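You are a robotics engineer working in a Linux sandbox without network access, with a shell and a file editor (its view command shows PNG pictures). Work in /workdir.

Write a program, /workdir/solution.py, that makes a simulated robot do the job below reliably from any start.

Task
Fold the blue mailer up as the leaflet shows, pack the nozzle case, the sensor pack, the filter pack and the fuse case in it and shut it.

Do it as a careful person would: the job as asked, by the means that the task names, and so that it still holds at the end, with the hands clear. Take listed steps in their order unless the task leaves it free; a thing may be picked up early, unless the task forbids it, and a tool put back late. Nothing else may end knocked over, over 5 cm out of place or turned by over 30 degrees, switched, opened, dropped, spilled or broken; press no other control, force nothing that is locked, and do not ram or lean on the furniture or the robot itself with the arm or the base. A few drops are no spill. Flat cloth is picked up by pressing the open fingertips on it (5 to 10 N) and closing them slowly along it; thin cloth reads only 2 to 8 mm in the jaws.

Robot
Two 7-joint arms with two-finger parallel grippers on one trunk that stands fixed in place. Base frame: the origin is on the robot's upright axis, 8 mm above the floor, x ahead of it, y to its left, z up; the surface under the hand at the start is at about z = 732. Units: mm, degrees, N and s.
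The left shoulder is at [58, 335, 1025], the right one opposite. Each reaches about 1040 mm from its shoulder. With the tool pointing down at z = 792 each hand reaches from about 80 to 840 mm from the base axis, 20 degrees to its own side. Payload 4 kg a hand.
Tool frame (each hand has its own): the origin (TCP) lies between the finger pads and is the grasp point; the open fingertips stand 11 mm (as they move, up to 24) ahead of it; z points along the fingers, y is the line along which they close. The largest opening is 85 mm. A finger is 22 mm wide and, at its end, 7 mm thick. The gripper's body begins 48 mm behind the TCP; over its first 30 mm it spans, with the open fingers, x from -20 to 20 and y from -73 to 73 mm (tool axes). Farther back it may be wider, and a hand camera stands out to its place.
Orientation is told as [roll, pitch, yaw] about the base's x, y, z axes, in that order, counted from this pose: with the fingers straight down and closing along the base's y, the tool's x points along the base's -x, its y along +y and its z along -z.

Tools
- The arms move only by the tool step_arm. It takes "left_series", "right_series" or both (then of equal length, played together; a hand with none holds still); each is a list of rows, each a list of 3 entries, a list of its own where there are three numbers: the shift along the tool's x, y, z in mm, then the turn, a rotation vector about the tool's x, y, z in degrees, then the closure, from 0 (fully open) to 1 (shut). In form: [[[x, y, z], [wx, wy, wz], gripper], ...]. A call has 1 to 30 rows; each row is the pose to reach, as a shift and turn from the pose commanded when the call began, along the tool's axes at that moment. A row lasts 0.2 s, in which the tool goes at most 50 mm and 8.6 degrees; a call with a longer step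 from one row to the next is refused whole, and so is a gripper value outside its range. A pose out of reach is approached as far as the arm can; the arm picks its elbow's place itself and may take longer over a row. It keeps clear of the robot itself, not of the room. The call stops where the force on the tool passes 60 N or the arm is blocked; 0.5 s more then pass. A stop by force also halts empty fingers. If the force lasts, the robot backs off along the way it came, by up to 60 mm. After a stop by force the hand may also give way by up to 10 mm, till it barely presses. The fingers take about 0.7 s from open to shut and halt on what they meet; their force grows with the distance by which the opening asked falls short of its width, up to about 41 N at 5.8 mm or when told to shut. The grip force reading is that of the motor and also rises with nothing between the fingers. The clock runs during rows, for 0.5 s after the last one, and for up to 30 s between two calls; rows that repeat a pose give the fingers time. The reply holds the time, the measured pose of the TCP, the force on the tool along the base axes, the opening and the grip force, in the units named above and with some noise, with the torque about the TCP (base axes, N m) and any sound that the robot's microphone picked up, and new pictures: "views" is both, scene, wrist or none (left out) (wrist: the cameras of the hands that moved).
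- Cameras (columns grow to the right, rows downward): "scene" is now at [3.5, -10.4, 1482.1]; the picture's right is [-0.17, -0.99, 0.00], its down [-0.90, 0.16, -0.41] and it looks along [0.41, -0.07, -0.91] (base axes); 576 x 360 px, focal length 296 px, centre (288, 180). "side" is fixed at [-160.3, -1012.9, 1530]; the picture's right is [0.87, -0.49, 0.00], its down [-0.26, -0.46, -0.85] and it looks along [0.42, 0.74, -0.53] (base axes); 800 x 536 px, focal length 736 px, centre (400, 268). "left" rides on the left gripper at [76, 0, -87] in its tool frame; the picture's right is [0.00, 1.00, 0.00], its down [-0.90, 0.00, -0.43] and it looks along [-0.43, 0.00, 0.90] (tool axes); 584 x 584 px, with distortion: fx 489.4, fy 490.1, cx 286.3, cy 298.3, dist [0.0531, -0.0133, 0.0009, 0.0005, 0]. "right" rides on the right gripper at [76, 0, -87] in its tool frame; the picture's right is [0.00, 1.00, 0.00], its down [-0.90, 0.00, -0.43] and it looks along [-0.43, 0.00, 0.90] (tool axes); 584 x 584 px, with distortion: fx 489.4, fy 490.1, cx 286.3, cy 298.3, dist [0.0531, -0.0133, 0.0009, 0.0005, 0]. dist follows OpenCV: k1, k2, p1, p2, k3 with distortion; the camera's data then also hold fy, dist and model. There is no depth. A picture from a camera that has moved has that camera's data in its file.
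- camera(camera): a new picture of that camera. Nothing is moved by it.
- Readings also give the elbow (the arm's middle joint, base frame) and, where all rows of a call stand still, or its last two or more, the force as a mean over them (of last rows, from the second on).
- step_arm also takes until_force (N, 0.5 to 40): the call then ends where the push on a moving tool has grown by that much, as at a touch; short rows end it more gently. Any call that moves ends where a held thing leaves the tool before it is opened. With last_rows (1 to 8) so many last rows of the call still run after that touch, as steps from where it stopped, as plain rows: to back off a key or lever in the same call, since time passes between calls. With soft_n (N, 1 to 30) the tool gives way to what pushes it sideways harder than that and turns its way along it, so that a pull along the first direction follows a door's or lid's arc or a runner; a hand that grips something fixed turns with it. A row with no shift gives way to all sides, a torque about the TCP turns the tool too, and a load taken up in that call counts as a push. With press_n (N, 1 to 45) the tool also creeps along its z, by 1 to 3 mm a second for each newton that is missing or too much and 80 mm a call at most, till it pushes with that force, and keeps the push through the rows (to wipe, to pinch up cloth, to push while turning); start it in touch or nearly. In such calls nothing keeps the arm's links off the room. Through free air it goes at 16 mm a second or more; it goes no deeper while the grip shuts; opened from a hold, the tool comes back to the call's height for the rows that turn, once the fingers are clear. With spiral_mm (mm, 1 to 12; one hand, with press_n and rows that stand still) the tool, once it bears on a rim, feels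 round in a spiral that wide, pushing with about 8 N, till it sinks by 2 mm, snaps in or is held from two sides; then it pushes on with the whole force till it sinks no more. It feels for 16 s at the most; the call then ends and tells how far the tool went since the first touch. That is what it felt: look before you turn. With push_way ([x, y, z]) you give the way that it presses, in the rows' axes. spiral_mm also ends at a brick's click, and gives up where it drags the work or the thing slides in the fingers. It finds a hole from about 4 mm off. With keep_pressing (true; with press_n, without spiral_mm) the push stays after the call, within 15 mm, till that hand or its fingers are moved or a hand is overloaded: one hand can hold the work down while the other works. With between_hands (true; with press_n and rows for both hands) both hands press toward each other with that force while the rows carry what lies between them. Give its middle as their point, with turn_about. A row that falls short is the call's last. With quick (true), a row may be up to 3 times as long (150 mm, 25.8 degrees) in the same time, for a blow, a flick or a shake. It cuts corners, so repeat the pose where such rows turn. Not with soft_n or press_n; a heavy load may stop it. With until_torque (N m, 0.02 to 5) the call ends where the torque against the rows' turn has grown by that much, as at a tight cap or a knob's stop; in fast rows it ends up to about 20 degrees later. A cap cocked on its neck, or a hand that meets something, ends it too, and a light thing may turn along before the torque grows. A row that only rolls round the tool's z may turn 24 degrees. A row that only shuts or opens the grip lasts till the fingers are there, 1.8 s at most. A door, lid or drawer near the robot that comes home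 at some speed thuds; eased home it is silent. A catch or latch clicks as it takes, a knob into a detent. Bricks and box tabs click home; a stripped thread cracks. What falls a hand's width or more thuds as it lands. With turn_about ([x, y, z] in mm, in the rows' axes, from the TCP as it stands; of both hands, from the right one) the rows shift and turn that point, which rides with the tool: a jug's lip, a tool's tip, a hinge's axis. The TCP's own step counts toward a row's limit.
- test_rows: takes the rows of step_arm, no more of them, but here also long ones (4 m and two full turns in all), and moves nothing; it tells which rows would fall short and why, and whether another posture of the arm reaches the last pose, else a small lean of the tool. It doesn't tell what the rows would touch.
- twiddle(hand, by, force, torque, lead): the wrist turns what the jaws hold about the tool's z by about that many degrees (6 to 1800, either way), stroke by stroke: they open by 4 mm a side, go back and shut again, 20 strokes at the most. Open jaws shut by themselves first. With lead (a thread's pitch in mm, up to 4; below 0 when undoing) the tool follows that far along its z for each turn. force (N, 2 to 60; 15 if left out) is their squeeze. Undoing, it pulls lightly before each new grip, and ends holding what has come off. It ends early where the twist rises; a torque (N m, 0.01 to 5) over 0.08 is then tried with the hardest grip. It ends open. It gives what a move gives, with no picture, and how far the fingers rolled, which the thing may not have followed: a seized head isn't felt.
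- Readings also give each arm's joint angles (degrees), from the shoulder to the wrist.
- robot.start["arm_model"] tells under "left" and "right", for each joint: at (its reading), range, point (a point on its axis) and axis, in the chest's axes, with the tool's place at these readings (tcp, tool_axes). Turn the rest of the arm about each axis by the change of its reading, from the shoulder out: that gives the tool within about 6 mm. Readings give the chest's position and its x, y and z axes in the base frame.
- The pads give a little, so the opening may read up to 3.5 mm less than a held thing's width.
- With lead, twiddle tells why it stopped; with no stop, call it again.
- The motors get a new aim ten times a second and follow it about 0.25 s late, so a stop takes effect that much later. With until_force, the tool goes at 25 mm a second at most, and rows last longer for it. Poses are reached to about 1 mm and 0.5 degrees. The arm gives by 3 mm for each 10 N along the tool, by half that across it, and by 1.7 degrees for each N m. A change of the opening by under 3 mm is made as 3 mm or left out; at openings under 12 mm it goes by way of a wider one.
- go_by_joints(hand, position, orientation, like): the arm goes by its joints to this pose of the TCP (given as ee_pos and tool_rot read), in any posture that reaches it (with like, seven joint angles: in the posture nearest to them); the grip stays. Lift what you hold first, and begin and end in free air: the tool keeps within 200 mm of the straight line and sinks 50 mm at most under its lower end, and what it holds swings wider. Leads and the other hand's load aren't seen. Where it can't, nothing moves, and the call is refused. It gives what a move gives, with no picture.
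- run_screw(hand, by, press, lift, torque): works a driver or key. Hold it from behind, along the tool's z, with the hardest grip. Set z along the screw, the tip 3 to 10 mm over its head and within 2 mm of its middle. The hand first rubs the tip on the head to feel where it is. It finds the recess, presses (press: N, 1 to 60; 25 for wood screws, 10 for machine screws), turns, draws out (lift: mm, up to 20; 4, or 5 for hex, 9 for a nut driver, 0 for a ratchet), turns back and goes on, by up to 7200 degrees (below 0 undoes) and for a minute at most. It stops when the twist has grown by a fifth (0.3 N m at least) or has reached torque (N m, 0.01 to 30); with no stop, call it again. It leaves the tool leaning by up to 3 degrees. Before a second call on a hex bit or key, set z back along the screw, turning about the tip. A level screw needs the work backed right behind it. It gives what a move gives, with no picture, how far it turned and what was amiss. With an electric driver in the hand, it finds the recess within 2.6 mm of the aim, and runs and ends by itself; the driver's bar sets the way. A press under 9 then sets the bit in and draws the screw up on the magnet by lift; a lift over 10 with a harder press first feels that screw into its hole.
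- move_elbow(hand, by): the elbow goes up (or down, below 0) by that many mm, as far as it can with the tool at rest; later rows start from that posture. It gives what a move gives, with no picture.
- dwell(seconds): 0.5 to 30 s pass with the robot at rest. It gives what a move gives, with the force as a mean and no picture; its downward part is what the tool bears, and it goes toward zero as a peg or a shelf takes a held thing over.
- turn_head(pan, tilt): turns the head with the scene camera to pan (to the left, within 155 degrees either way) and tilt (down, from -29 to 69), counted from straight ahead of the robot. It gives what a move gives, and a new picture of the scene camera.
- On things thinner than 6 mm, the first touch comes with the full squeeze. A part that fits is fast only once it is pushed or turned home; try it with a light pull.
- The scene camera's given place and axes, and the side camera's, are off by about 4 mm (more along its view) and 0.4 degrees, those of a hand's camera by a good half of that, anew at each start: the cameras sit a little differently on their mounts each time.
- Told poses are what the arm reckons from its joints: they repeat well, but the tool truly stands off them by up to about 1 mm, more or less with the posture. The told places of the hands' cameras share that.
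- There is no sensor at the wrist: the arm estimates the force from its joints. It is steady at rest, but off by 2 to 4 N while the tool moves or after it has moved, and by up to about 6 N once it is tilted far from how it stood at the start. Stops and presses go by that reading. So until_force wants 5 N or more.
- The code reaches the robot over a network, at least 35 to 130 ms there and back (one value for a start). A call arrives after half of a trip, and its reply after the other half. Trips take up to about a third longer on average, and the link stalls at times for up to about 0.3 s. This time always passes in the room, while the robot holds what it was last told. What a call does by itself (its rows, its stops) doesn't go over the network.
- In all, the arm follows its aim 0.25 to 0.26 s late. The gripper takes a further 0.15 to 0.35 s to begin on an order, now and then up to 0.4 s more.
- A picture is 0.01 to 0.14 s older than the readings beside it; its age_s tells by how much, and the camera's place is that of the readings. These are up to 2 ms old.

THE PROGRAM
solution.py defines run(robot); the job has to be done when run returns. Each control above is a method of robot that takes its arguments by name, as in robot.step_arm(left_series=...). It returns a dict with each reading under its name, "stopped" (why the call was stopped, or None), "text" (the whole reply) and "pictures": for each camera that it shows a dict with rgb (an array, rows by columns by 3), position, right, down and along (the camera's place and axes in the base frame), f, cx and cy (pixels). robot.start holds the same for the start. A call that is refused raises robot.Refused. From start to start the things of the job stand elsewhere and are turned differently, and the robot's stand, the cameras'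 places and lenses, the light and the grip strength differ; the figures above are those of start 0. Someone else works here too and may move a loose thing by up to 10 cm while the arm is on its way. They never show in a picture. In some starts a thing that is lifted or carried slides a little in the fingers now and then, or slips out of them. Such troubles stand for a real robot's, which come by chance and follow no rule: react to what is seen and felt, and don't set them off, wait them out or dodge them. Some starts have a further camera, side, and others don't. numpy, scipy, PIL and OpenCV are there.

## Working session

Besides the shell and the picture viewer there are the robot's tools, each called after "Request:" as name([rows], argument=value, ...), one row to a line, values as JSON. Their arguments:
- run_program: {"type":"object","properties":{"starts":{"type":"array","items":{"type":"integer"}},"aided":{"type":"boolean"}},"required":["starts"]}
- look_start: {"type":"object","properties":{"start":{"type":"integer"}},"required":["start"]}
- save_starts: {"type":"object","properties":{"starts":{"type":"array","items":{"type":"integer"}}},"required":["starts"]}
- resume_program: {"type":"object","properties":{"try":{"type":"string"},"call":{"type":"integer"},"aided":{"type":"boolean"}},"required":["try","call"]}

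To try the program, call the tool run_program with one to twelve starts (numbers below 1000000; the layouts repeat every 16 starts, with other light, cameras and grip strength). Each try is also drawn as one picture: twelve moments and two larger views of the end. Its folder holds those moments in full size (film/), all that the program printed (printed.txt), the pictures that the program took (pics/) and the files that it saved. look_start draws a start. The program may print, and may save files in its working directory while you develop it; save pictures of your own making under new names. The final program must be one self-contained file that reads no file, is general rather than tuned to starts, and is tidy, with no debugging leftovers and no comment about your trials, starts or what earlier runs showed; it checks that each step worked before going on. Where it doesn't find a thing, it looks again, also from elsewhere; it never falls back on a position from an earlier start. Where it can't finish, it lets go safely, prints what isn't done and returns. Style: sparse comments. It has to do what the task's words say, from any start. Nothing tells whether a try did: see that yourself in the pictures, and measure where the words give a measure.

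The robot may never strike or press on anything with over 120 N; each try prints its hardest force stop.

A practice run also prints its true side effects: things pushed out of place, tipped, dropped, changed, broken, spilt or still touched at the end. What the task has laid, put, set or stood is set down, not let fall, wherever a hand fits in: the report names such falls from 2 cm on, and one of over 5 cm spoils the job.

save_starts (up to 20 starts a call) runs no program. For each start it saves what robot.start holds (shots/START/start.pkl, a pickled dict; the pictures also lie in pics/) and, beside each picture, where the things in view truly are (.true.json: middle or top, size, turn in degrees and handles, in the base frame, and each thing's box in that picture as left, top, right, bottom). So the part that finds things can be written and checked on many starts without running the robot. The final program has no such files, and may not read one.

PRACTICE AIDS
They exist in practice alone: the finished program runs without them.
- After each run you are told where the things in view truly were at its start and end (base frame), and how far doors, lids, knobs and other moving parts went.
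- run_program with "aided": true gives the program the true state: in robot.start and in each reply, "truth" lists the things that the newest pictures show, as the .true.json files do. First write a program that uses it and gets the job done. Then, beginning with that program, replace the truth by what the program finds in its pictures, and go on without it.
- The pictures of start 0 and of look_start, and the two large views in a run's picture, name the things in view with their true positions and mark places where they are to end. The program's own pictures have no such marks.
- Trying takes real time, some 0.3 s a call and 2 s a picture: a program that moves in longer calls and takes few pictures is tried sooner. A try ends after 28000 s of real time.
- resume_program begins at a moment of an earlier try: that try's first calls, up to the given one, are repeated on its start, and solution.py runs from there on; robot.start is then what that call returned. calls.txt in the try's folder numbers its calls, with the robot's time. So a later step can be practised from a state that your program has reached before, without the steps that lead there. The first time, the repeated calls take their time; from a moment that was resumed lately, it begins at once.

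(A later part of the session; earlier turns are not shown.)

```bash
cd /workdir && cat p4_job.py
```

```text
HOME_POSTURE = [-35, 20, -25, 100, 10, 62, 0]
MIDDLE = 55


class Bench(Arms):
    """The arms at work on the mailer: what is known of it, and moves in its frame."""

    def __init__(self, robot):
        super().__init__(robot)
        self.state = {**dict.fromkeys(PANELS, 0.), 'x': 0., 'y': 0., 'z': 735., 'yaw': 0.}
        self.casts, self.packs, self.views = {}, {}, {}
        self.top = self.taken = None

    @property
    def frame(self):
        return mailer_frame(self.state)

    def at(self, hand):
        return self.frame.get(self.aim[hand])

    def move(self, hand, poses, speed=200):
        self.go({hand: [self.frame.put(pose) for pose in poses]}, speed)

    def view(self, camera):
        picture = self.robot.camera(camera=camera)['pictures'][camera]
        if camera not in self.casts:
            self.casts[camera] = colour_cast(camera, picture['rgb'])
        self.views[camera] = View(camera, picture, self.casts[camera])
        return self.views[camera]

    def look(self, *searches):
        """Finds the mailer anew. Each search names creases that may have changed, with angles to try."""
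        views = [self.view(camera) for camera in ('scene', *HANDS)]

        def fitted(state):
            for choices in searches:
                state = best_angles(views, state, choices)
            loose = {name: 8 for name in PANELS if state[name] or any(name in choices for choices in searches)}
            return refined(views, state, {**loose, 'x': 15, 'y': 15, 'yaw': 8})[0]

        state = fitted(self.state)
        if misfit(views[0], state) > 0.02:
            moved = fitted(best_place(views[0], self.state, self.state['yaw'] + np.arange(-180, 180, 5)))
            state = max(state, moved, key=lambda trial: support(views, trial))
        self.state = state

    def go_home(self):
        for hand in HANDS:
            self.last = self.robot.go_by_joints(hand=hand, position=[400, -470 * SIDE[hand], 990],
                                                orientation=[0, 0, 180], like=HOME_POSTURE)
            self.aim[hand] = self.measured(hand, self.aim[hand].w)

    def station(self, hand):
        """Above the mailer on the hand's own side, with its camera looking at it."""
        side = SIDE[hand]
        middle = vec(self.state['x'] - 10, self.frame.at(0, MIDDLE, 0)[1], self.state['z'])
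        return Pose(middle + vec(0, -160 * side, 230), grip_axes(-80 * side, 0, -8 * side), 85)

    def stand_by(self):
        self.go({hand: [self.station(hand)] for hand in HANDS})
        for hand in HANDS:
            self.settle(hand)

    def withdraw(self):
        """Lets go of whatever the hands hold or press, and draws them up."""
        for hand in sorted(HANDS, key=lambda hand: -self.aim[hand].tip[2]):
            for _ in range(3):
                now = self.measured(hand)
                free = self.aim[hand].opened(min(now.w + 16, 85) if now.w > self.aim[hand].w + 0.7 else self.aim[hand].w)
                rise = np.clip(self.state['z'] + 230 - free.tip[2], 0, 90)
                try:
                    self.go({hand: [free] * 4 + [free.moved((Z - free.R[:, 2]) * rise / 2)]}, 80)
                    break
                except Setback:
                    continue

    def feel(self, hand, pose):
        """Lets the fingertips down on the surface at pose, and tells how high they then stand."""
        self.move(hand, [pose.raised(6)])
        for depth in (4, 7, 10):
            self.move(hand, [pose.raised(-depth)], 25)
            height = self.frame.local(self.measured(hand, pose.w).tip)[2]
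            if height > pose.tip[2] - depth + 1.8:
                return height
        raise Setback('the fingers feel no surface')

    def press(self, poses, force):
        """Presses the fingertips of one or both hands down; the poses are those of the first touch."""
        self.go({hand: [self.frame.put(pose.raised(5))] for hand, pose in poses.items()})
        free = {hand: self.load(hand) for hand in poses}
        depth = dict.fromkeys(poses, 0.3 * force)
        for _ in range(4):
            self.go({hand: [self.frame.put(pose.raised(-depth[hand]))] for hand, pose in poses.items()}, 30)
            missing = {hand: force + free[hand] - self.load(hand) for hand in poses}
            if max(missing.values()) < 4:
                return
            depth = {hand: depth[hand] + min(6, 0.4 * missing[hand]) for hand in poses}
        raise Setback('the fingers find nothing to press on')

    def hold(self, hand, pose, force=38):
        self.move(hand, [pose.raised(80)])
        self.press({hand: pose}, force)
        self.look()
        if np.linalg.norm((self.at(hand).tip - pose.tip)[:2]) > 8:
            raise Setback('the mailer has moved')


class Setup(Bench):
    """Finds everything, makes room and slides the blank to where both hands can fold it."""

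    def survey(self):
        self.go_home()
        for pan, tilt in ((0, 58), (25, 58), (-25, 58), (0, 45)):
            self.robot.turn_head(pan=pan, tilt=tilt)
            view = self.view('scene')
            found = best_place(view, self.state, range(0, 360, 6))
            self.state = refined([view], found, {'x': 20, 'y': 20, 'z': 12, 'yaw': 6})[0]
            if misfit(view, self.state) < 0.06:
                break
        else:
            raise Setback('the flat mailer is not in sight')
        self.calibrate(view)
        self.top, self.taken = table_map(view, self.state)
        self.packs = find_packs(view, self.state, self.state['z'], self.top & ~self.taken)
        return True

    def calibrate(self, scene):
        """Learns how the cameras sit from views of the blank, and the table's height by touch."""
        views, middle = [scene], np.clip(self.frame.at(0, MIDDLE, 0), (400, -110, 0), (530, 110, 2000))
        for bearing, offset in ((-170, (-110, 120, 230)), (0, (60, 120, 230)), (90, (0, 140, 270))):
            self.go({hand: [Pose(middle + offset * vec(1, -side, 1), grip_axes(-bearing * side), 85)]
                     for hand, side in SIDE.items()})
            self.wait(0.5)
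            views += [self.view(hand) for hand in HANDS]
        mounts = {(view.camera, i): (4 if i < 3 else 0.4) * (0.55 if view.camera in HANDS else 1)
                  for view in views for i in range(6)}
        loose = {**mounts, 'x': 20, 'y': 20, 'yaw': 5}
        self.state = refined(views, {**self.state, **dict.fromkeys(mounts, 0.)}, {**loose, 'z': 12})[0]
        if max(misfit(view, self.state) for view in views) > 0.04:
            raise Setback('the views of the blank disagree')
        heights = []
        for hand, pose in self.drag_poses(0).items():
            self.move(hand, [pose.raised(60)])
            heights.append(self.feel(hand, pose) - CARD)
            self.move(hand, [pose.raised(60)])
        self.state = refined(views, {**self.state, **dict.fromkeys(mounts, 0.), 'z': self.state['z'] + max(heights)}, loose)[0]
        self.stand_by()
        self.look()

    def plan_places(self):
        """Where the mailer is to lie: sideways on for its long walls, then with its lid to the back."""
        x, y = ROOM.grid[..., 0], ROOM.grid[..., 1]
        edge = x[self.top & (np.abs(y) < 10)].min()
        leaflet = x[self.taken & (np.abs(y) < 330) & (x > edge + 250)].min(initial=2000)
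        yaw = 0 if abs(wrapped(self.state['yaw'])) < 90 else 180
        self.sideways = Frame([max(min(460, leaflet - 255), edge + 125), -MIDDLE * cosd(yaw), self.state['z']], yaw)
        self.facing = Frame([max(min(440, leaflet - 240), edge + 85), 0, self.state['z']], -90)
        self.front_hand = 'left' if yaw else 'right'

    def next_stroke(self, frame):
        """The places of the blank along the next drag, away from the leaflet first; none once it is there."""
        now, goal = (Frame(place.at(0, MIDDLE, 0), place.yaw) for place in (frame, self.sideways))
        shift, angle = goal.origin - now.origin, abs(wrapped(goal.yaw - now.yaw))
        if -12 < shift[0] < 25 and abs(shift[1]) < 35 and angle < 7:
            return []
        if shift[0] < -12:
            goal = Frame(now.origin + X * shift[0] * 1.1, now.yaw)
        elif angle > 60:
            goal = now.towards(goal, 0.55)
        middles = [now.towards(goal, t) for t in np.linspace(0, 1, 9)]
        return [Frame(middle.at(0, -MIDDLE, 0), middle.yaw) for middle in middles]

    def drag_poses(self, angle):
        middle = Frame(self.frame.at(0, MIDDLE, 0), angle)
        return {hand: self.frame.get(middle.put(Pose([0, -92 * side, CARD], grip_axes(-70 * side), 85)))
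                for hand, side in SIDE.items()}

    def slide_blank(self):
        places = self.next_stroke(self.frame)
        if places:
            poses = self.drag_poses((places[0].yaw - places[-1].yaw) / 2)
            self.go({hand: [self.frame.put(pose.raised(40))] for hand, pose in poses.items()})
            self.press(poses, 15)
            self.go({hand: [place.put(self.at(hand)) for place in places[1:]] for hand in HANDS}, 30)
            self.go({hand: [self.aim[hand].raised(40)] for hand in HANDS}, 100)
            self.believe(places[-1])
            self.stand_by()
            self.look()
        return not self.next_stroke(self.frame)

    def believe(self, place):
        self.state.update(x=place.origin[0], y=place.origin[1], yaw=place.yaw)

    def work_area(self):
        """The part of the table that the mailer has yet to sweep over."""
        places = [self.frame]
        if not self.state['front']:
            while stroke := self.next_stroke(places[-1]):
                places += stroke
        places += [places[-1].towards(self.facing, t) for t in np.linspace(0, 1, 9)]
        flat = {**dict.fromkeys(PANELS, 0.), 'z': 0}
        return ROOM.cover([corners for place in places for corners in panel_corners(
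            {**flat, 'x': place.origin[0], 'y': place.origin[1], 'yaw': place.yaw})])

    def finger_room(self, name, lengthwise):
        """How far the other packs are from where the fingers would come down beside this one."""
        length, width, _ = PACKS[name]
        others = ROOM.distances(ROOM.cover([rectangle(place, *PACKS[other][:2])
                                            for other, place in self.packs.items() if other != name]))
        beside = vec(length / 2 + 13, 0, 0) if lengthwise else vec(0, width / 2 + 13, 0)
        return min(ROOM.read(np.minimum(others, 30), self.packs[name].at(*beside * sign)) for sign in (1, -1))

    def make_room(self):
        """Sets aside one pack that is in the way, hemmed in or far off; true if there is none."""
        room = ROOM.distances(self.work_area())
        for name, place in sorted(self.packs.items(), key=lambda item: -abs(item[1].origin[1])):
            hand = 'left' if place.origin[1] > 0 else 'right'
            if (min(ROOM.read(room, corner) for corner in rectangle(place, *PACKS[name][:2])) > 36
                    and self.finger_room(name, SPOTS[name][1]) > 12 and stretch(hand, place.origin) < 700):
                continue
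            others = ROOM.cover([rectangle(p, *PACKS[other][:2]) for other, p in self.packs.items() if other != name])
            free = ((room > 85) & (ROOM.distances(others) > 65) & (ROOM.distances(~self.top) > 55)
                    & (ROOM.distances(self.taken) > 130) & (np.abs(stretch(hand, ROOM.grid) - 440) < 200)
                    & (np.abs(ROOM.grid[..., 1] + 300 * SIDE[hand]) < 230))
            if free.any():
                spots = ROOM.grid[free]
                self.set_aside(name, spots[np.linalg.norm(spots - place.origin[:2], axis=1).argmin()])
                return False
        return True

    def set_aside(self, name, spot):
        hand, grip = self.pick(name, self.finger_room(name, True) > self.finger_room(name, False))
        down = grip.moved(vec(*spot - grip.tip[:2], 0))
        self.go({hand: [grip.raised(19), down.raised(19), down.raised(0.5)]}, 100)
        self.go({hand: [down.raised(0.5).opened(min(grip.w + 18, 85))] * 4 + [down.raised(110).opened(85)]})
        self.packs[name] = Frame([*spot, self.state['z']], self.packs[name].yaw)
        self.sight(hand, name)
        self.stand_by()

    def sight(self, hand, name):
        """Looks for a pack under the hand, then from higher up, then over the whole table."""
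        for camera, rise in ((hand, 0), (hand, 100), ('scene', 0), ('scene', 0)):
            if rise:
                self.go({hand: [self.aim[hand].moved(vec(-40, 0, rise)).opened(85)]})
            seen = find_packs(self.view(camera), self.state, self.state['z'], self.top & ~self.taken)
            self.packs.update(seen)
            if name in seen:
                return
        raise Setback(f'the {name} is not in sight')

    def grasp(self, hand, name, lengthwise):
        """The pose that grips a pack, leant towards the shoulder where it lies far off."""
        place, side = self.packs[name], SIDE[hand]
        bearing = 45 * side + wrapped(place.yaw + 90 * lengthwise - 45 * side, 180)
        pose = Pose(place.at(0, 0, 6), grip_axes(bearing), PACKS[name][0 if lengthwise else 1] - 3)
        away = place.origin[:2] - SHOULDER * (1, -side)
        lean = np.clip((np.linalg.norm(away) - 700) / 4.5, 0, 30)
        return pose.turned(pose.tip, vec(away[1], -away[0], 0) / np.linalg.norm(away), lean)

    def pick(self, name, lengthwise):
        hand = 'left' if self.packs[name].origin[1] > 0 else 'right'
        height = 100
        for _ in range(5):
            before = self.grasp(hand, name, lengthwise)
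            self.go({hand: [before.raised(height).opened(85)]})
            self.sight(hand, name)
            grip = self.grasp(hand, name, lengthwise)
            if height < 100 and np.linalg.norm(grip.tip - before.tip) < 6:
                break
            height = 35 if np.linalg.norm(grip.tip - before.tip) < 25 else 100
        else:
            raise Setback(f'the {name} does not stay put')
        wide = grip.opened(min(grip.w + 19, 85))
        self.go({hand: [wide.raised(25)] * 3 + [wide]}, 80)
        self.go({hand: [grip] * 3})
        return hand, grip


class Walls(Setup):
    """Raises the long walls. The card springs back, so each crease is folded well past its angle."""

    def pry(self, hand, crease, length, squeeze, top):
        """Bears on the edge of a flat panel and lifts it by friction, till a finger fits under it."""
        def edge(inset, z):
            reach = np.sqrt(length ** 2 - z ** 2) - inset
            return crease.finger(crease.point * (1, 1, 0) + reach * crease.out + Z * z * (1 - inset / length), 90)

        self.move(hand, [edge(-7, 0).raised(70)])
        floor = self.feel(hand, edge(-7, 0))
        rises = [z for z in (-1.5, -1.5, -1, 0, 1, 2, 3.5, 6, 9, 14, 20, 27, 35, 45, 60, 80) if z < top] + [top] * 7
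        way = [edge(0, -1.5), edge(squeeze / 2, -1.5)] + [edge(squeeze, z) for z in rises]
        self.move(hand, [pose.raised(floor) for pose in way], 100)
        self.move(hand, [edge(0, top * 0.7), edge(-10, 0).raised(top / 2), edge(-10, 3)], 150)

    def next_fold(self, name, first, wanted):
        """How far to fold a crease, from how far it sprang back the last time."""
        if name in self.folds and self.state[name] > wanted - 30:
            self.folds[name] = min(self.folds[name] + (wanted - self.state[name]) / 0.65, 170)
        else:
            self.folds[name] = first
        return self.folds[name]

    def raise_front(self):
        hand, rest = self.front_hand, self.state['front']
        x = -35 * SIDE[hand]
        crease, fold = Crease([x, -56.5, 1.3], -Y), self.next_fold('front', 149, 85)

        def push(angle):
            slope = np.interp(angle, [15, 45, 70, 120], [90, 65, 62, 72])
            if angle > 62:
                return crease.finger(crease.face(angle, 45), slope)
            return crease.finger(crease.face(angle, np.interp(angle, [15, 45], [54, 57])) - 13.5 * crease.along(slope), slope)

        self.hold(OTHER[hand], Pose([x, 25, 7.5], grip_axes(90, 0, 25), 85))
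        if rest < 15:
            self.pry(hand, crease, 57, 10, 35)
        else:
            self.move(hand, [push(15).moved(vec(0, -12, 70))])
        self.move(hand, [push(15).moved(-9 * Y)] + [push(a) for a in (15, 15, 17, *np.arange(20, fold, 5), fold)], 80)
        self.wait(5)
        self.move(hand, [push(a) for a in np.arange(fold - 10, 64, -15)] + [push(65).moved(vec(0, -30, 70))], 150)
        self.move(OTHER[hand], [self.at(OTHER[hand]).raised(90)])
        self.stand_by()
        self.look({'front': range(0, 110, 4)})
        return self.state['front'] > 78

    def raise_back(self):
        """The lid meets the holding hand on the way, which sets it back out of the way of later steps."""
        hand, rest = OTHER[self.front_hand], self.state['back']
        crease, fold = Crease([0, 56.5, 1.3], Y), self.next_fold('back', 163, 84)

        def wedge(angle):
            slope = np.interp(angle, [6, 20, 45], [80, 50, 45])
            return crease.finger(crease.face(angle, np.interp(angle, [6, 40, 75], [215, 213, 208]))
                                 - np.interp(angle, [6, 20], [14, 20]) * crease.along(slope), slope)

        def push(angle):
            return crease.finger(crease.face(angle, 52), 45)

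        self.hold(OTHER[hand], Pose([0, -7, 7.5], grip_axes(-90, 0, -26), 85))
        if rest < 40:
            if rest < 8:
                self.pry(hand, crease, 217, 6, 105)
            else:
                self.move(hand, [wedge(6).moved(vec(0, 20, 150)), wedge(6).moved(20 * Y)])
            self.move(hand, [wedge(a) for a in range(6, 79, 4)], 150)
        else:
            self.move(hand, [push(40).moved(vec(0, 200, 130)), push(40).moved(vec(0, 90, 10)), push(40)])
        self.move(hand, [push(78)], 100)
        self.move(hand, [push(a) for a in (*np.arange(80, fold, 5), fold)], 80)
        self.wait(5)
        self.move(hand, [push(a) for a in np.arange(fold - 20, 64, -15)]
                  + [push(65).moved(vec(0, 70, 30)), push(65).moved(vec(0, 170, 130))], 150)
        self.move(OTHER[hand], [self.at(OTHER[hand]).raised(100)])
        self.stand_by()
        self.look({'back': range(0, 100, 6), 'lid': range(-42, 1, 6)})
        return self.state['back'] > 75

    def turn_to_face(self):
        """Takes the mailer by its front wall and turns it till that wall faces the robot."""
        hand, start = self.front_hand, self.frame
        grip = Pose([0, -56.5, 28], grip_axes(90 - 90 * SIDE[hand]), 0)
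        self.move(hand, [grip.opened(34).raised(70)])
        self.move(hand, [grip.opened(w) for w in (34, 24, 18, 14, 10, 6, 0, 0, 0)], 100)
        self.go({hand: [start.towards(self.facing, t).put(grip.raised(0.5)) for t in np.linspace(0.1, 1, 10)]}, 80)
        self.believe(self.facing)
        self.move(hand, [grip.opened(34)] * 4 + [grip.opened(34).raised(80)], 100)
        self.stand_by()
        self.look()
        return np.linalg.norm(self.frame.origin - self.facing.origin) < 20 and abs(wrapped(self.state['yaw'] + 90)) < 7
```

```bash
cd /workdir && cat p5_sides.py p6_lid.py p9_run.py dev.py b.sh lg.sh
```

```text
def across_side(side, pad, lean, w, forward=10):
    """Jaws astride a side wall; pad is the inner fingertip's distance from the middle and its height."""
    R = turn(Y, side * lean) @ grip_axes(90, 0, -forward)
    tip = vec(side * pad[0], 0, pad[1] + 11 * sind(forward))
    return Pose(tip + vec(side * cosd(lean), 0, -sind(lean)) * w / 2, R, w)


def rolling(side, angle, radius, outer_pad, lean=0, rise=0):
    """The inner finger on a side's inner wall, which points along angle (270 is straight down)."""
    hinge = vec(np.interp(angle, [165, 270], [96, 91.4]), np.interp(angle, [165, 270], [60, 59]) + rise)
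    pad = hinge + radius * vec(cosd(angle), sind(angle)) + 1.3 * vec(sind(angle), -cosd(angle))
    return across_side(side, pad, lean, (outer_pad - pad[0]) / cosd(lean))


class Sides(Walls):
    """Turns the ears in and rolls the side walls over them."""

    def fold_ear(self, hand, wall):
        side, back = SIDE[hand], wall == 'back'
        end = 1 if back else -1
        crease = Crease([95 * side, end * (56.5 + 16 * cosd(self.state[wall])), 14], X * side, -Y * end)

        def push(angle):
            R = grip_axes(90 - 90 * side, side * back * np.interp(angle, [60, 120], [45, 0]),
                          np.interp(angle, [20, 80, 140, 165], [0, -15, -15, -22] if back else [0, 0, 0, 8]))
            return Pose(crease.point + 40 * crease.along(angle) + 13.8 * crease.behind(angle), R, 0)

        beside = push(-25).moved(45 * side * X)
        self.move(hand, [beside.raised(100), beside, push(-25)])
        self.move(hand, [push(a) for a in range(-15, 166, 15)], 150)
        self.wait(3)
        self.move(hand, [push(a) for a in range(150, 69, -15)]
                  + [push(60).moved(20 * side * X), push(60).moved(vec(50 * side, 0, 100))], 150)
        self.state[f'{hand} {wall} ear'] = 92

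    def fold_ears(self, hand):
        side = SIDE[hand]
        self.hold(OTHER[hand], Pose([-25 * side, -5, 7.5], grip_axes(90 + 90 * side, -25 * side), 0))
        for wall in ('front', 'back'):
            self.fold_ear(hand, wall)
        self.move(OTHER[hand], [self.at(OTHER[hand]).raised(100)])
        self.stand_by()
        self.look()
        return True

    def hold_ears(self, hand):
        """Pinches both ears of one end and wipes them down, which sets the long walls upright."""
        pinch = Pose([95 * SIDE[hand], 0, 15], grip_axes(-90), 0)
        wide = pinch.opened(40)
        self.move(hand, [wide.raised(100), wide] + [pinch.opened(w) for w in (20, 10, 0, 0, 0)])
        self.press({hand: pinch.raised(-5)}, 35)
        self.look()

    def hold_side(self, hand):
        pinch = Pose([95 * SIDE[hand], 0, 36], grip_axes(90), 0)
        self.move(hand, [pinch.opened(30).raised(70), pinch.opened(30)] + [pinch] * 4 + [pinch.raised(z) for z in (-3, -6, -9)])
        self.look()

    def lift_side(self, hand):
        """Lifts the side's far end, which also breaks in its top crease, then pushes it up and over."""
        side = SIDE[hand]
        foot, top = Crease([98 * side, 0, 1.3], X * side), Crease([96 * side, 0, 59], X * side)

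        def end(x, z, slope=90):
            return foot.finger(vec(x * side, 0, z), slope)

        def wedge(angle):
            stops = [1, 5, 12, 22, 35]
            return foot.finger(foot.face(angle, np.interp(angle, stops, [116, 108, 94, 88, 86])),
                               np.interp(angle, stops, [85, 70, 52, 50, 45]))

        def over(angle):
            return top.finger(top.face(angle, np.interp(angle, [95, 165], [30, 34])), np.interp(angle, [100, 165], [45, 90]))

        self.move(hand, [end(225, 70)])
        floor = self.feel(hand, end(225, 0))
        way = ([(217.5, -1.5), (213.5, -1.5)] + [(210.5, z) for z in (-1.5, -1.5, -1, 0, 1, 2, 3.5, 6, 9, 14)]
               + [(209.5, 20), (207.5, 30), (203, 40), (196, 49), (186, 56, 88)] + [(174, 58, 85)] * 5)
        self.move(hand, [end(*stop).raised(floor) for stop in way], 70)
        self.move(hand, [end(200, 40), end(218, 15), end(224, 3)], 150)
        self.move(hand, [wedge(a).raised(floor + 1.5) for a in (1, 5, 12, 17, 22)], 100)
        self.move(hand, [wedge(a) for a in (28, 35, 42, 48)], 100)
        self.move(hand, [wedge(a) for a in (56, 64, 72, 80, 88)], 100)
        self.move(hand, [over(a) for a in range(95, 166, 10)], 100)

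    def roll_side(self, hand):
        """Rolls the inner wall down against the outer one, pinches the two and seats the tabs."""
        side = SIDE[hand]
        self.move(hand, [across_side(side, (63, 67), 0, 0)], 100)
        way = [(168, 35, 116)] * 2 + [(180, 41, 112, 8), (195, 42, 104, 8), (210, 44, 101, 4)]
        self.move(hand, [rolling(side, *stop) for stop in way], 50)
        way = [(225, 46, 102), (240, 48, 104, -5), (250, 49, 106, -9)] + [(258, 49, 105.5, -9, 2)] * 3
        pinch = rolling(side, 270, 49, 105.5, -9, 4)
        self.move(hand, [rolling(side, *stop) for stop in way] + [pinch.opened(12.5)] * 4 + [pinch.opened(7)] * 4, 25)
        strip = across_side(side, (93, 61), 0, 0, 0)
        self.move(hand, [pinch.opened(30)] * 5 + [pinch.opened(30).raised(60), strip.raised(18), strip.raised(5)], 100)
        self.move(hand, [strip.raised(-7)], 25)
        self.move(hand, [strip.raised(60)])

    def fold_side(self, hand):
        other, clicks = OTHER[hand], self.clicks
        first = self.state[other + ' outer'] < 80
        if first:
            self.hold_ears(other)
        else:
            self.hold_side(other)
        self.lift_side(hand)
        if first:
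            self.go({other: [self.aim[other].raised(self.measured(other, 0).tip[2] - self.aim[other].tip[2] + 1.5)]}, 25)
        self.roll_side(hand)
        free = self.frame.get(self.measured(other, 0)).opened(30)
        self.move(other, [free] * 5 + [free.raised(90)], 100)
        self.state.update({hand + ' outer': 90, hand + ' top': 82, hand + ' inner': 98, 'front': 89, 'back': 89})
        self.stand_by()
        self.look({hand + ' outer': range(0, 91, 15), hand + ' top': (0, 30, 60, 82), hand + ' inner': (0, 30, 60, 98)})
        return self.clicks > clicks and self.state[hand + ' outer'] > 84


LID = Crease([0, 56.5, 58.5], Z, -Y)
LID_DEPTH = 109.3


def lid_grip(side, lid, height, w=0, flap=0):
    """Jaws astride the lid, this far up from its crease, and turned with the flap about the flap's crease."""
    pose = Pose(LID.point + 45 * side * X + height * LID.along(lid), turn(X, lid) @ grip_axes(90 - 90 * side), w)
    return pose.turned(LID.point + LID_DEPTH * LID.along(lid), X, flap)


def wing_push(side, lid, angle):
    crease = Crease(LID.point + 87 * side * X + 64 * LID.along(lid), X * side, LID.along(lid + 90))
    R = turn(X, lid) @ grip_axes(90, side * np.interp(angle, [0, 90], [25, 15]), -np.interp(angle, [0, 90, 150], [3, 8, 12]))
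    return Pose(crease.point + np.interp(angle, [0, 60], [32, 36]) * crease.along(angle)
                + np.interp(angle, [0, 45, 90], [12.5, 10, 7]) * crease.behind(angle), R, 0)


def flap_push(lid, flap):
    angle = lid + flap
    root = LID.point + LID_DEPTH * LID.along(lid) + 1.5 * LID.behind(angle)
    lean = np.interp(angle, [90, 175], [0, 20])
    R = grip_axes(90, 0, -lean)
    if angle <= 90 + lean:
        return Pose(root + 44 * LID.along(angle) + 11 * R[:, 0], R, 0)
    return Pose(root + 22 * LID.along(angle) - 11 * R[:, 0], R, 0)


class Lid(Sides):
    """Bends the wings and the flap, fills the box and shuts it."""

    def bend_wing(self, hand):
        side, other, lid = SIDE[hand], OTHER[hand], -12
        grip, start = lid_grip(-side, lid, 98), wing_push(side, lid, -25)
        to_edge = 160 * (LID.along(self.state['lid'] + self.state['back'] - 90) - LID.along(lid))
        astride, half = grip.moved(to_edge).opened(55), grip.moved(to_edge / 2)
        above = astride.moved(85 * LID.along(lid))
        self.move(hand, [start.moved(vec(90 * side, 25, 100))])
        self.move(other, [above, astride, half.opened(30), grip.opened(10), grip, grip, grip])
        self.move(hand, [start.moved(50 * side * X), start])
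        self.move(hand, [wing_push(side, lid, a) for a in range(-15, 151, 15)], 120)
        self.wait(2)
        self.move(hand, [wing_push(side, lid, a) for a in range(135, 44, -15)] + [wing_push(side, lid, 45).moved(vec(70 * side, 0, 100))])
        self.move(other, [grip.opened(20)] * 3 + [half.opened(55), above])
        self.state[hand + ' wing'] = 88
        self.stand_by()
        self.look({hand + ' wing': range(0, 111, 5)})
        return self.state[hand + ' wing'] > 80

    def hold_box(self):
        R = grip_axes(180, -25)
        self.hold('left', Pose(vec(-99.5, -5, 60) + 4 * R[:, 0], R, 60), 35)

    def bend_flap(self):
        lid = -27
        astride = lid_grip(1, -12, 124, 40).moved(150 * (LID.along(self.state['lid'] + self.state['back'] - 90) - LID.along(-12)))
        self.hold_box()
        self.move('right', [astride.raised(60), astride] + [lid_grip(1, lid, 124, w, 8) for w in (15, 0, 0, 0, 0)])
        self.move('right', [lid_grip(1, lid, 124, 0, flap) for flap in range(12, 97, 6)])
        self.wait(2)
        self.move('right', [lid_grip(1, lid, *stop) for stop in ((124, 10, 80), (124, 20, 60), (124, 40, 45), (185, 40, 45))])
        self.move('left', [self.at('left').opened(85).raised(20), self.at('left').opened(85).raised(80)])
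        self.state['flap'] = 50
        self.stand_by()
        self.look({'flap': range(0, 91, 6), 'lid': range(-40, 1, 5)})
        return self.state['flap'] > 38

    def put_in(self, name):
        spot, lengthwise = SPOTS[name]
        hand, grip = self.pick(name, lengthwise)
        down = Pose([*spot, CARD + 6.3], grip_axes(-90), grip.w)
        beside = Pose([200 * SIDE[hand], -20, 30], down.R, grip.w)
        over = Pose([spot[0], min(spot[1], 4), 78], down.R, grip.w)
        lane = [beside, beside.raised(48), Pose([spot[0], -20, 78], down.R, grip.w), over]
        self.go({hand: [grip.raised(24)] + [self.frame.put(pose) for pose in lane]})
        self.look()
        held = find_packs(self.views[hand], self.state, self.aim[hand].tip[2] - 6).get(name)
        if held is None:
            raise Setback(f'the {name} is not in the fingers')
        print('held', name, (self.frame.local(held.origin) - self.at(hand).tip).round(1), wrapped(held.yaw - self.state['yaw'], 90))
        self.move(hand, [over.raised(-40), down.raised(22), down.raised(8)], 100)
        self.move(hand, [down], 25)
        free = grip.w + 8
        self.move(hand, [down.opened(free)] * 4 + [down.opened(free).raised(22), over.opened(free)], 100)
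        if name == 'sensor pack':
            middle = Pose([4, 4, 9], down.R, 0)
            self.move(hand, [middle.raised(70)] * 3 + [middle])
            self.move(hand, [middle.opened(w) for w in (20, 30, 38, 46, 52, 58, 58, 58, 58, 45, 45)] + [middle.opened(45).raised(70)])
        self.move(hand, [Pose([0, -20, 110], down.R, 85)])
        inside = find_packs(self.view(hand), self.state, self.state['z'] + CARD)
        print({n: self.frame.local(p.origin).round() for n, p in inside.items()})
        self.move(hand, [Pose([160 * SIDE[hand], -40, 200], down.R, 85)])
        self.stand_by()
        self.look()
        return name in inside

    def shut(self):
        self.hold_box()
        start = flap_push(-27, 45)
        self.move('right', [start.moved(vec(0, 25, 40)), start.moved(25 * Y)])
        way = [(-27, 45), (-20, 55), (-10, 65), (0, 75), (10, 81), (20, 88), (30, 97), (40, 105), (50, 112), (58, 117),
               (64, 117), (70, 113), (75, 105)]
        for stop in way:
            self.move('right', [flap_push(*stop)], 80)
        clear, top = self.at('right').moved(-20 * Y), Pose([0, -35, 60], grip_axes(90), 0)
        self.move('right', [clear, clear.raised(50), top.raised(45)])
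        for z in (20, 10, 3, -3, -8):
            self.move('right', [top.raised(z)], 40)
        self.move('right', [top.raised(100)])
        self.move('left', [self.at('left').opened(85).raised(20), self.at('left').opened(85).raised(80)])
        self.state.update(lid=90, flap=90)
        self.stand_by()
        self.look({'lid': range(-30, 91, 4)})
        return self.state['lid'] > 87


class Job(Lid):
    def __init__(self, robot):
        super().__init__(robot)
        self.folds = {}

    def steps(self):
        """Each step with what it achieves and how often it may be tried; it returns whether it worked."""
        return [('the mailer is found', lambda: self.survey() and not self.plan_places(), 3),
                ('room is made for folding', self.make_room, 10),
                ('the blank is slid into reach', self.slide_blank, 9),
                ('the front wall is raised', self.raise_front, 5),
                ('the back wall is raised', self.raise_back, 5),
                ('the mailer is turned to face the robot', self.turn_to_face, 3),
                *((f'the {hand} ears are turned in', partial(self.fold_ears, hand), 3) for hand in HANDS),
                *((f'the {hand} side is locked', partial(self.fold_side, hand), 1) for hand in HANDS),
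                *((f'the {hand} wing is bent', partial(self.bend_wing, hand), 1) for hand in HANDS),
                ('the flap is bent', self.bend_flap, 1),
                *((f'the {name} is packed', partial(self.put_in, name), 3) for name in PACKS),
                ('the lid is shut', self.shut, 1)]

    def attempt(self, step, tries):
        for _ in range(tries):
            try:
                if step():
                    return True
            except Setback as trouble:
                print('Setback:', trouble)
                self.withdraw()
                self.stand_by()
                self.look()
        return False


# ---- dev
import pickle, os, json, sys, time
CFG=json.load(open('/workdir/cfg.json'))
NAMES={'front wall':'front','back wall':'back','lid':'lid','tuck flap':'flap'}
for _h in HANDS: NAMES.update({_h+' outer wall':_h+' outer',_h+' wall top':_h+' top',_h+' inner wall':_h+' inner',_h+' front ear':_h+' front ear',_h+' back ear':_h+' back ear',_h+' lid wing':_h+' wing'})
def short(n): return ''.join(w[0].upper() if w in HANDS else w[0] for w in n.split()) if ' ' in n else n
class Spy:
    def __init__(s,robot,n): s.r,s.n,s.start,s.Refused,s.T,s.fresh=robot,n,robot.start,robot.Refused,{},{}; s.eat(robot.start)
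    def eat(s,o):
        s.fresh={t['name'].replace('blue mailer ',''):t for t in o.get('truth') or []}; s.T.update(s.fresh)
    def __getattr__(s,k):
        def f(**kw):
            o=getattr(s.r,k)(**kw); s.n+=1; s.eat(o)
            if k!='camera':
                for l in o['text'].split('\n'):
                    if not (l.startswith(('left_','right_','clock','chest','head pan','camera','picture')) or 'joints allow' in l or not l.strip()): log('    >>',s.n,l[:230])
            return o
        return f
LOG=open('log.txt','w')
def log(*a): print(*a,file=LOG,flush=True)
def I(v,d=0): return ','.join('%.*f'%(d,x) for x in v)
class Dev(Job):
    def angs(s): return ' '.join('%s=%.0f'%(short(NAMES[n]),v['now']) for n,v in sorted(s.robot.fresh.items()) if 'now' in v and abs(v['now'])>.6)
    def caller(s):
        f=sys._getframe(2); o=[]
        while f and f.f_code.co_name not in('attempt','run','<lambda>'):
            if f.f_code.co_name not in('move','go'): o.append("%s:%d"%(f.f_code.co_name,f.f_lineno-f.f_code.co_firstlineno))
            f=f.f_back
        return o[0]
    def note(s,hands,tag):
        o='%d t%.0f %s'%(s.robot.n,s.last['clock'],tag); F=s.frame
        for h in hands: m=s.measured(h); o+=' |%s %s w%.1f F%s'%(h[0],I(F.local(m.tip),1),m.w,I(F.R.T@s.last[h+'_wrist_force']))
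        m=s.robot.fresh.get('blue mailer')
        if m: o+=' M%s y%.0f%s'%(I(F.local(vec(*m['centre']))[:2]),wrapped(m['yaw']-F.yaw),' TILT%d'%m['tilt'] if m['tilt'] else '')
        log(o,s.angs())
    def go(s,ways,speed=200):
        try: super().go(ways,speed)
        finally: s.note(ways,s.caller())
    def wait(s,t): super().wait(t); s.note(HANDS,'wait')
    def go_home(s): super().go_home(); log('home',*[I(s.last[h+'_joint angles']) for h in HANDS])
    def stand_by(s): super().stand_by(); log('  joints',*[I(s.last[h+'_joint angles']) for h in HANDS])
    def look(s,*a,**k):
        before=dict(s.state); t0=time.process_time()
        try: return super().look(*a,**k)
        finally:
            T=s.robot.T; m=T.get('blue mailer'); F=s.frame
            log('  LOOK',s.robot.n,I(F.origin,1),'%.1f'%F.yaw,'err %s %.1f'%(I(F.local(vec(*m['centre']))-Z*1.4,1),wrapped(m['yaw']-F.yaw)) if m else '','mis',I([misfit(v,s.state) for v in s.views.values()],3),
                ' '.join('%s=%.0f/%.0f'%(short(k),s.state[k],T.get(n,{}).get('now',np.nan)) for n,k in NAMES.items() if abs(s.state[k])>1 or abs(T.get(n,{}).get('now',0))>1),'%.1fs'%(time.process_time()-t0))
            os.makedirs('looks',exist_ok=True); pickle.dump((before,s.state,s.casts,T),open('looks/%03d.pkl'%s.robot.n,'wb'))
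    def sight(s,hand,name):
        super().sight(hand,name); t=s.robot.T.get(name)
        log('  SIGHT',s.robot.n,name,I(s.packs[name].origin[:2]),I(s.packs[name].origin[:2]-t['centre'][:2],1) if t else '')
def run(robot):
    global print
    import builtins
    def print(*a,**k):
        builtins.print(*a,**k)
        if not k: log('!!',*a)
    saved=pickle.load(open('/workdir/'+CFG['resume'],'rb')) if robot.start['clock']>1 else None
    job=Dev(Spy(robot,saved['n'] if saved else 0))
    def enc(v):
        if isinstance(v,Frame): return ('Frame',v.origin,v.yaw)
        if isinstance(v,Pose): return ('Pose',v.tip,v.R,v.w)
        return {k:enc(x) for k,x in v.items()} if isinstance(v,dict) else v
    def dec(v):
        if isinstance(v,tuple) and v and isinstance(v[0],str) and v[0] in('Frame','Pose'): return globals()[v[0]](*v[1:])
        return {k:dec(x) for k,x in v.items()} if isinstance(v,dict) else v
    if saved: job.__dict__.update(dec(saved['job'])); job.robot.T={**saved['T'],**job.robot.T}
    done=[]
    for i,(what,step,tries) in enumerate(job.steps()):
        if saved and i<saved['i']+CFG.get('shift',0): continue
        if i>0:
            Arms.wait(job,.5); log('== CHECKPOINT %d call %d: %s'%(i,job.robot.n,what))
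            pickle.dump(dict(i=i,n=job.robot.n,T=job.robot.T,job=enc({k:v for k,v in job.__dict__.items() if k not in('robot','last','views')})),open('cp%d.pkl'%i,'wb'))
        if i>=CFG.get('stop',99): break
        n=[0]
        def counted(): n[0]+=1; return step()
        ok=job.attempt(counted,tries); done.append('%d:%d@%d'%(i,n[0],job.robot.n+1))
        if not ok: print('FAILED',what); break
    else:
        Arms.wait(job,.5); pickle.dump(dict(i=i+1,n=job.robot.n,T=job.robot.T,job=enc({k:v for k,v in job.__dict__.items() if k not in('robot','last','views')})),open('cp%d.pkl'%(i+1),'wb'))
    print('tries',*done)
#!/bin/bash
# usage: b.sh [stop] [resume checkpoint]
cd /workdir; echo "{\"stop\": ${1:-99}, \"resume\": \"$2\", \"shift\": ${3:-0}}" > cfg.json
cat p[1-9]*.py dev.py > solution.py; python3 -m py_compile solution.py
#!/bin/bash
# lg.sh run from to : log lines of calls from..to
awk -v a=$2 -v b=$3 '/^[0-9]+ t/{n=$1} n>=a&&n<=b' /workdir/runs/$1/log.txt | grep -v joints | sed 's/<[a-z_]*:[0-9]*//' | cut -c1-${4:-200}
```

```bash
cd /workdir && ls runs | tail -8; for r in runs/055_*; do echo $r; grep -n '>>\|!!\|CHECK' $r/log.txt | cut -c1-260 | head -50; done
```

```text
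053_start7
053_start8
053_start9
054_start1
054_start4
054_start8
055_start1
055_start13
runs/055_start1
19:== CHECKPOINT 1 call 29: room is made for folding
31:== CHECKPOINT 2 call 40: the blank is slid into reach
37:    >> 46 stopped in row 2 (left hand): the held thing left the tool; the commanded pose is now the measured one
39:!! Setback: stopped in row 2 (left hand): the held thing left the tool; the commanded pose is now the measured one
50:    >> 58 stopped in row 2 (left hand): the held thing left the tool; the commanded pose is now the measured one
52:!! Setback: stopped in row 2 (left hand): the held thing left the tool; the commanded pose is now the measured one
63:    >> 70 stopped in row 2 (left hand): the held thing left the tool; the commanded pose is now the measured one
65:!! Setback: stopped in row 2 (left hand): the held thing left the tool; the commanded pose is now the measured one
76:    >> 82 stopped in row 2 (left hand): the held thing left the tool; the commanded pose is now the measured one
78:!! Setback: stopped in row 2 (left hand): the held thing left the tool; the commanded pose is now the measured one
89:    >> 94 stopped in row 2 (left hand): the held thing left the tool; the commanded pose is now the measured one
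91:!! Setback: stopped in row 2 (left hand): the held thing left the tool; the commanded pose is now the measured one
97:== CHECKPOINT 3 call 101: the front wall is raised
115:== CHECKPOINT 4 call 123: the back wall is raised
135:== CHECKPOINT 5 call 146: the mailer is turned to face the robot
143:== CHECKPOINT 6 call 155: the left ears are turned in
161:== CHECKPOINT 7 call 176: the right ears are turned in
179:== CHECKPOINT 8 call 197: the left side is locked
206:!! FAILED the left side is locked
207:!! tries 0:1@29 1:2@40 2:6@101 3:1@123 4:1@146 5:1@155 6:1@176 7:1@197 8:1@229
runs/055_start13
19:== CHECKPOINT 1 call 29: room is made for folding
42:== CHECKPOINT 2 call 50: the blank is slid into reach
48:    >> 56 stopped in row 2 (left hand): the held thing left the tool; the commanded pose is now the measured one
50:!! Setback: stopped in row 2 (left hand): the held thing left the tool; the commanded pose is now the measured one
61:    >> 68 stopped in row 2 (right hand): the held thing left the tool; the commanded pose is now the measured one
63:!! Setback: stopped in row 2 (right hand): the held thing left the tool; the commanded pose is now the measured one
69:== CHECKPOINT 3 call 75: the front wall is raised
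87:== CHECKPOINT 4 call 97: the back wall is raised
107:== CHECKPOINT 5 call 120: the mailer is turned to face the robot
115:== CHECKPOINT 6 call 129: the left ears are turned in
133:== CHECKPOINT 7 call 150: the right ears are turned in
151:== CHECKPOINT 8 call 171: the left side is locked
178:!! FAILED the left side is locked
179:!! tries 0:1@29 1:3@50 2:3@75 3:1@97 4:1@120 5:1@129 6:1@150 7:1@171 8:1@203
```

```bash
cd /workdir && cat tv.py mont.py; sed -n 1,60p clash.py; cat t.py | head -40
```

```text
import pickle,glob,time
for f in ('p1_arms.py','p2_model.py','p3_vision.py'): exec(open(f).read())
from mont import mont
def draw(v,st,s=1):
    im=cv2.resize(np.ascontiguousarray(v.rgb[:,:,::-1]),None,fx=s,fy=s,interpolation=cv2.INTER_CUBIC)
    for o in v.outlines(st): cv2.polylines(im,[cv2.convexHull(np.int32(np.round(((o+.5)*s-.5)*16)))],True,(0,255,255),1,cv2.LINE_AA,4)
    for p in np.round((v.edges+.5)*s-.5).astype(int): cv2.circle(im,tuple(map(int,p)),0,(0,0,255))
    return im
import sys,cv2,numpy as np
def mont(ims,out,cols=4,size=440):
    ims=[cv2.imread(i) if isinstance(i,str) else i for i in ims]
    T=[]
    for im in ims:
        s=size/max(im.shape[:2]); im=cv2.resize(im,None,fx=s,fy=s,interpolation=cv2.INTER_AREA if s<1 else cv2.INTER_CUBIC)
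        T.append(im)
    H=max(t.shape[0] for t in T)
    T=[cv2.copyMakeBorder(t,0,H-t.shape[0],0,size-t.shape[1],cv2.BORDER_CONSTANT) for t in T]
    while len(T)%cols: T.append(T[0]*0)
    cv2.imwrite(out,np.vstack([np.hstack(T[i:i+cols]) for i in range(0,len(T),cols)]))
if __name__=='__main__':
    mont(sys.argv[4:],sys.argv[1],int(sys.argv[2]),int(sys.argv[3]))
# dev: clearance between gripper poses and mailer panels
exec(open('lib.py').read()); exec(open('fold.py').read()); exec(open('model.py').read())
def panel_pts(name,step=3):
    o=np.array(PANELS[name][3],float); lo,hi=o.min(0),o.max(0)
    g=np.array([(x,y) for x in np.arange(lo[0],hi[0]+.1,step) for y in np.arange(lo[1],hi[1]+.1,step)])
    g=g[[cv2.pointPolygonTest(o.astype(np.float32),(float(x),float(y)),False)>=0 for x,y in g]]
    e=np.vstack([np.linspace(a,b,int(np.linalg.norm(b-a)/2)+2) for a,b in zip(o,np.roll(o,-1,0))])
    g=np.vstack([g,e]); return np.c_[g,np.full(len(g),1.3)]
PP={n:panel_pts(n) for n in PANELS}
def boxes(w):
    h=w/2; d=24-tip_ahead(w); k=60+13*w/85
    B={}
    for sg in (1,-1):
        for n,(x,y0,y1,s0,s1) in dict(pad=(11,h,h+6.5,0,37.5),fol=(7,h+3,h+12.5,6.5,44),el=(14,h+3,h+31,44,60),kn=(19,h*.6+8,(h+31+k)/2,60,75-d/2),kn2=(19,10,k,75-d/2,105-d)).items():
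            B[n+'+-'[sg<0]]=([-x,min(sg*y0,sg*y1),s0],[x,max(sg*y0,sg*y1),s1])
    B['palm']=([-19,-30,73-d],[19,30,105-d]); B['body']=([-38,-38,100-d],[38,38,330]); B['box']=([-58,-18,103-d],[-37,18,143-d])
    B['cam']=([38,-18,103-d],[90,18,137-d]); B['vis']=([0,-50,150-d],[80,50,180-d])
    return B
def clear(p,ang,skip=(),extra=None):
    out=[]
    P={n:folded(n,PP[n],ang) for n in PANELS}
    g=np.array([(x,y,0) for x in range(-400,401,8) for y in range(-300,401,8)],float); P['table']=g
    if extra: P.update(extra)
    for n,pts in P.items():
        if n in skip: continue
        q=(pts-p.tip)@p.R; q[:,2]*=-1
        best=(1e9,'')
        for b,(lo,hi) in boxes(p.w).items():
            d=np.maximum(np.array(lo)-q,q-np.array(hi)); dd=np.linalg.norm(np.maximum(d,0),axis=1)+np.minimum(d.max(1),0)
            best=min(best,(dd.min(),b))
        out.append((best[0],n,best[1]))
    return sorted(out)
def show(tag,p,ang,skip=(),lim=15,extra=None):
    print(tag,np.round(p.tip).tolist(),' '.join('%s/%s:%.0f'%(n,b,d) for d,n,b in clear(p,ang,skip,extra) if d<lim))
def hand_pts(p):
    out=[]
    for lo,hi in boxes(p.w).values():
        out.append(np.array([(x,y,-s) for x in np.linspace(lo[0],hi[0],5) for y in np.linspace(lo[1],hi[1],5) for s in np.linspace(lo[2],hi[2],9)]))
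    return p.tip+np.vstack(out)@p.R.T
exec(open('clash.py').read()); exec(open('e10.py').read().split('class Job4')[0])
box={'front':90,'back':90}
for s in ('left','right'):
    box.update({s+' outer':90,s+' top':82,s+' inner':98,s+' front ear':90,s+' back ear':90,s+' wing':88})
for lid in (-24,-30):
  for n,(x,y,w) in dict(noz=(-44,4,41),sen=(48,4,33),spread=(4,4,64),fil=(4,27,61),fil2=(4,15,61),fus=(4,-16,59),lane=(-90,-15,36)).items():
    for z in (9,40,80):
        if n=='lane' and z<80: continue
        show('%d %s'%(lid,n),Pose([x,y,z],grip_axes(-90),w),dict(box,lid=lid,flap=52),skip=('table','base','left back ear','left front ear','right back ear','right front ear','left outer','right outer'),lim=12)
```

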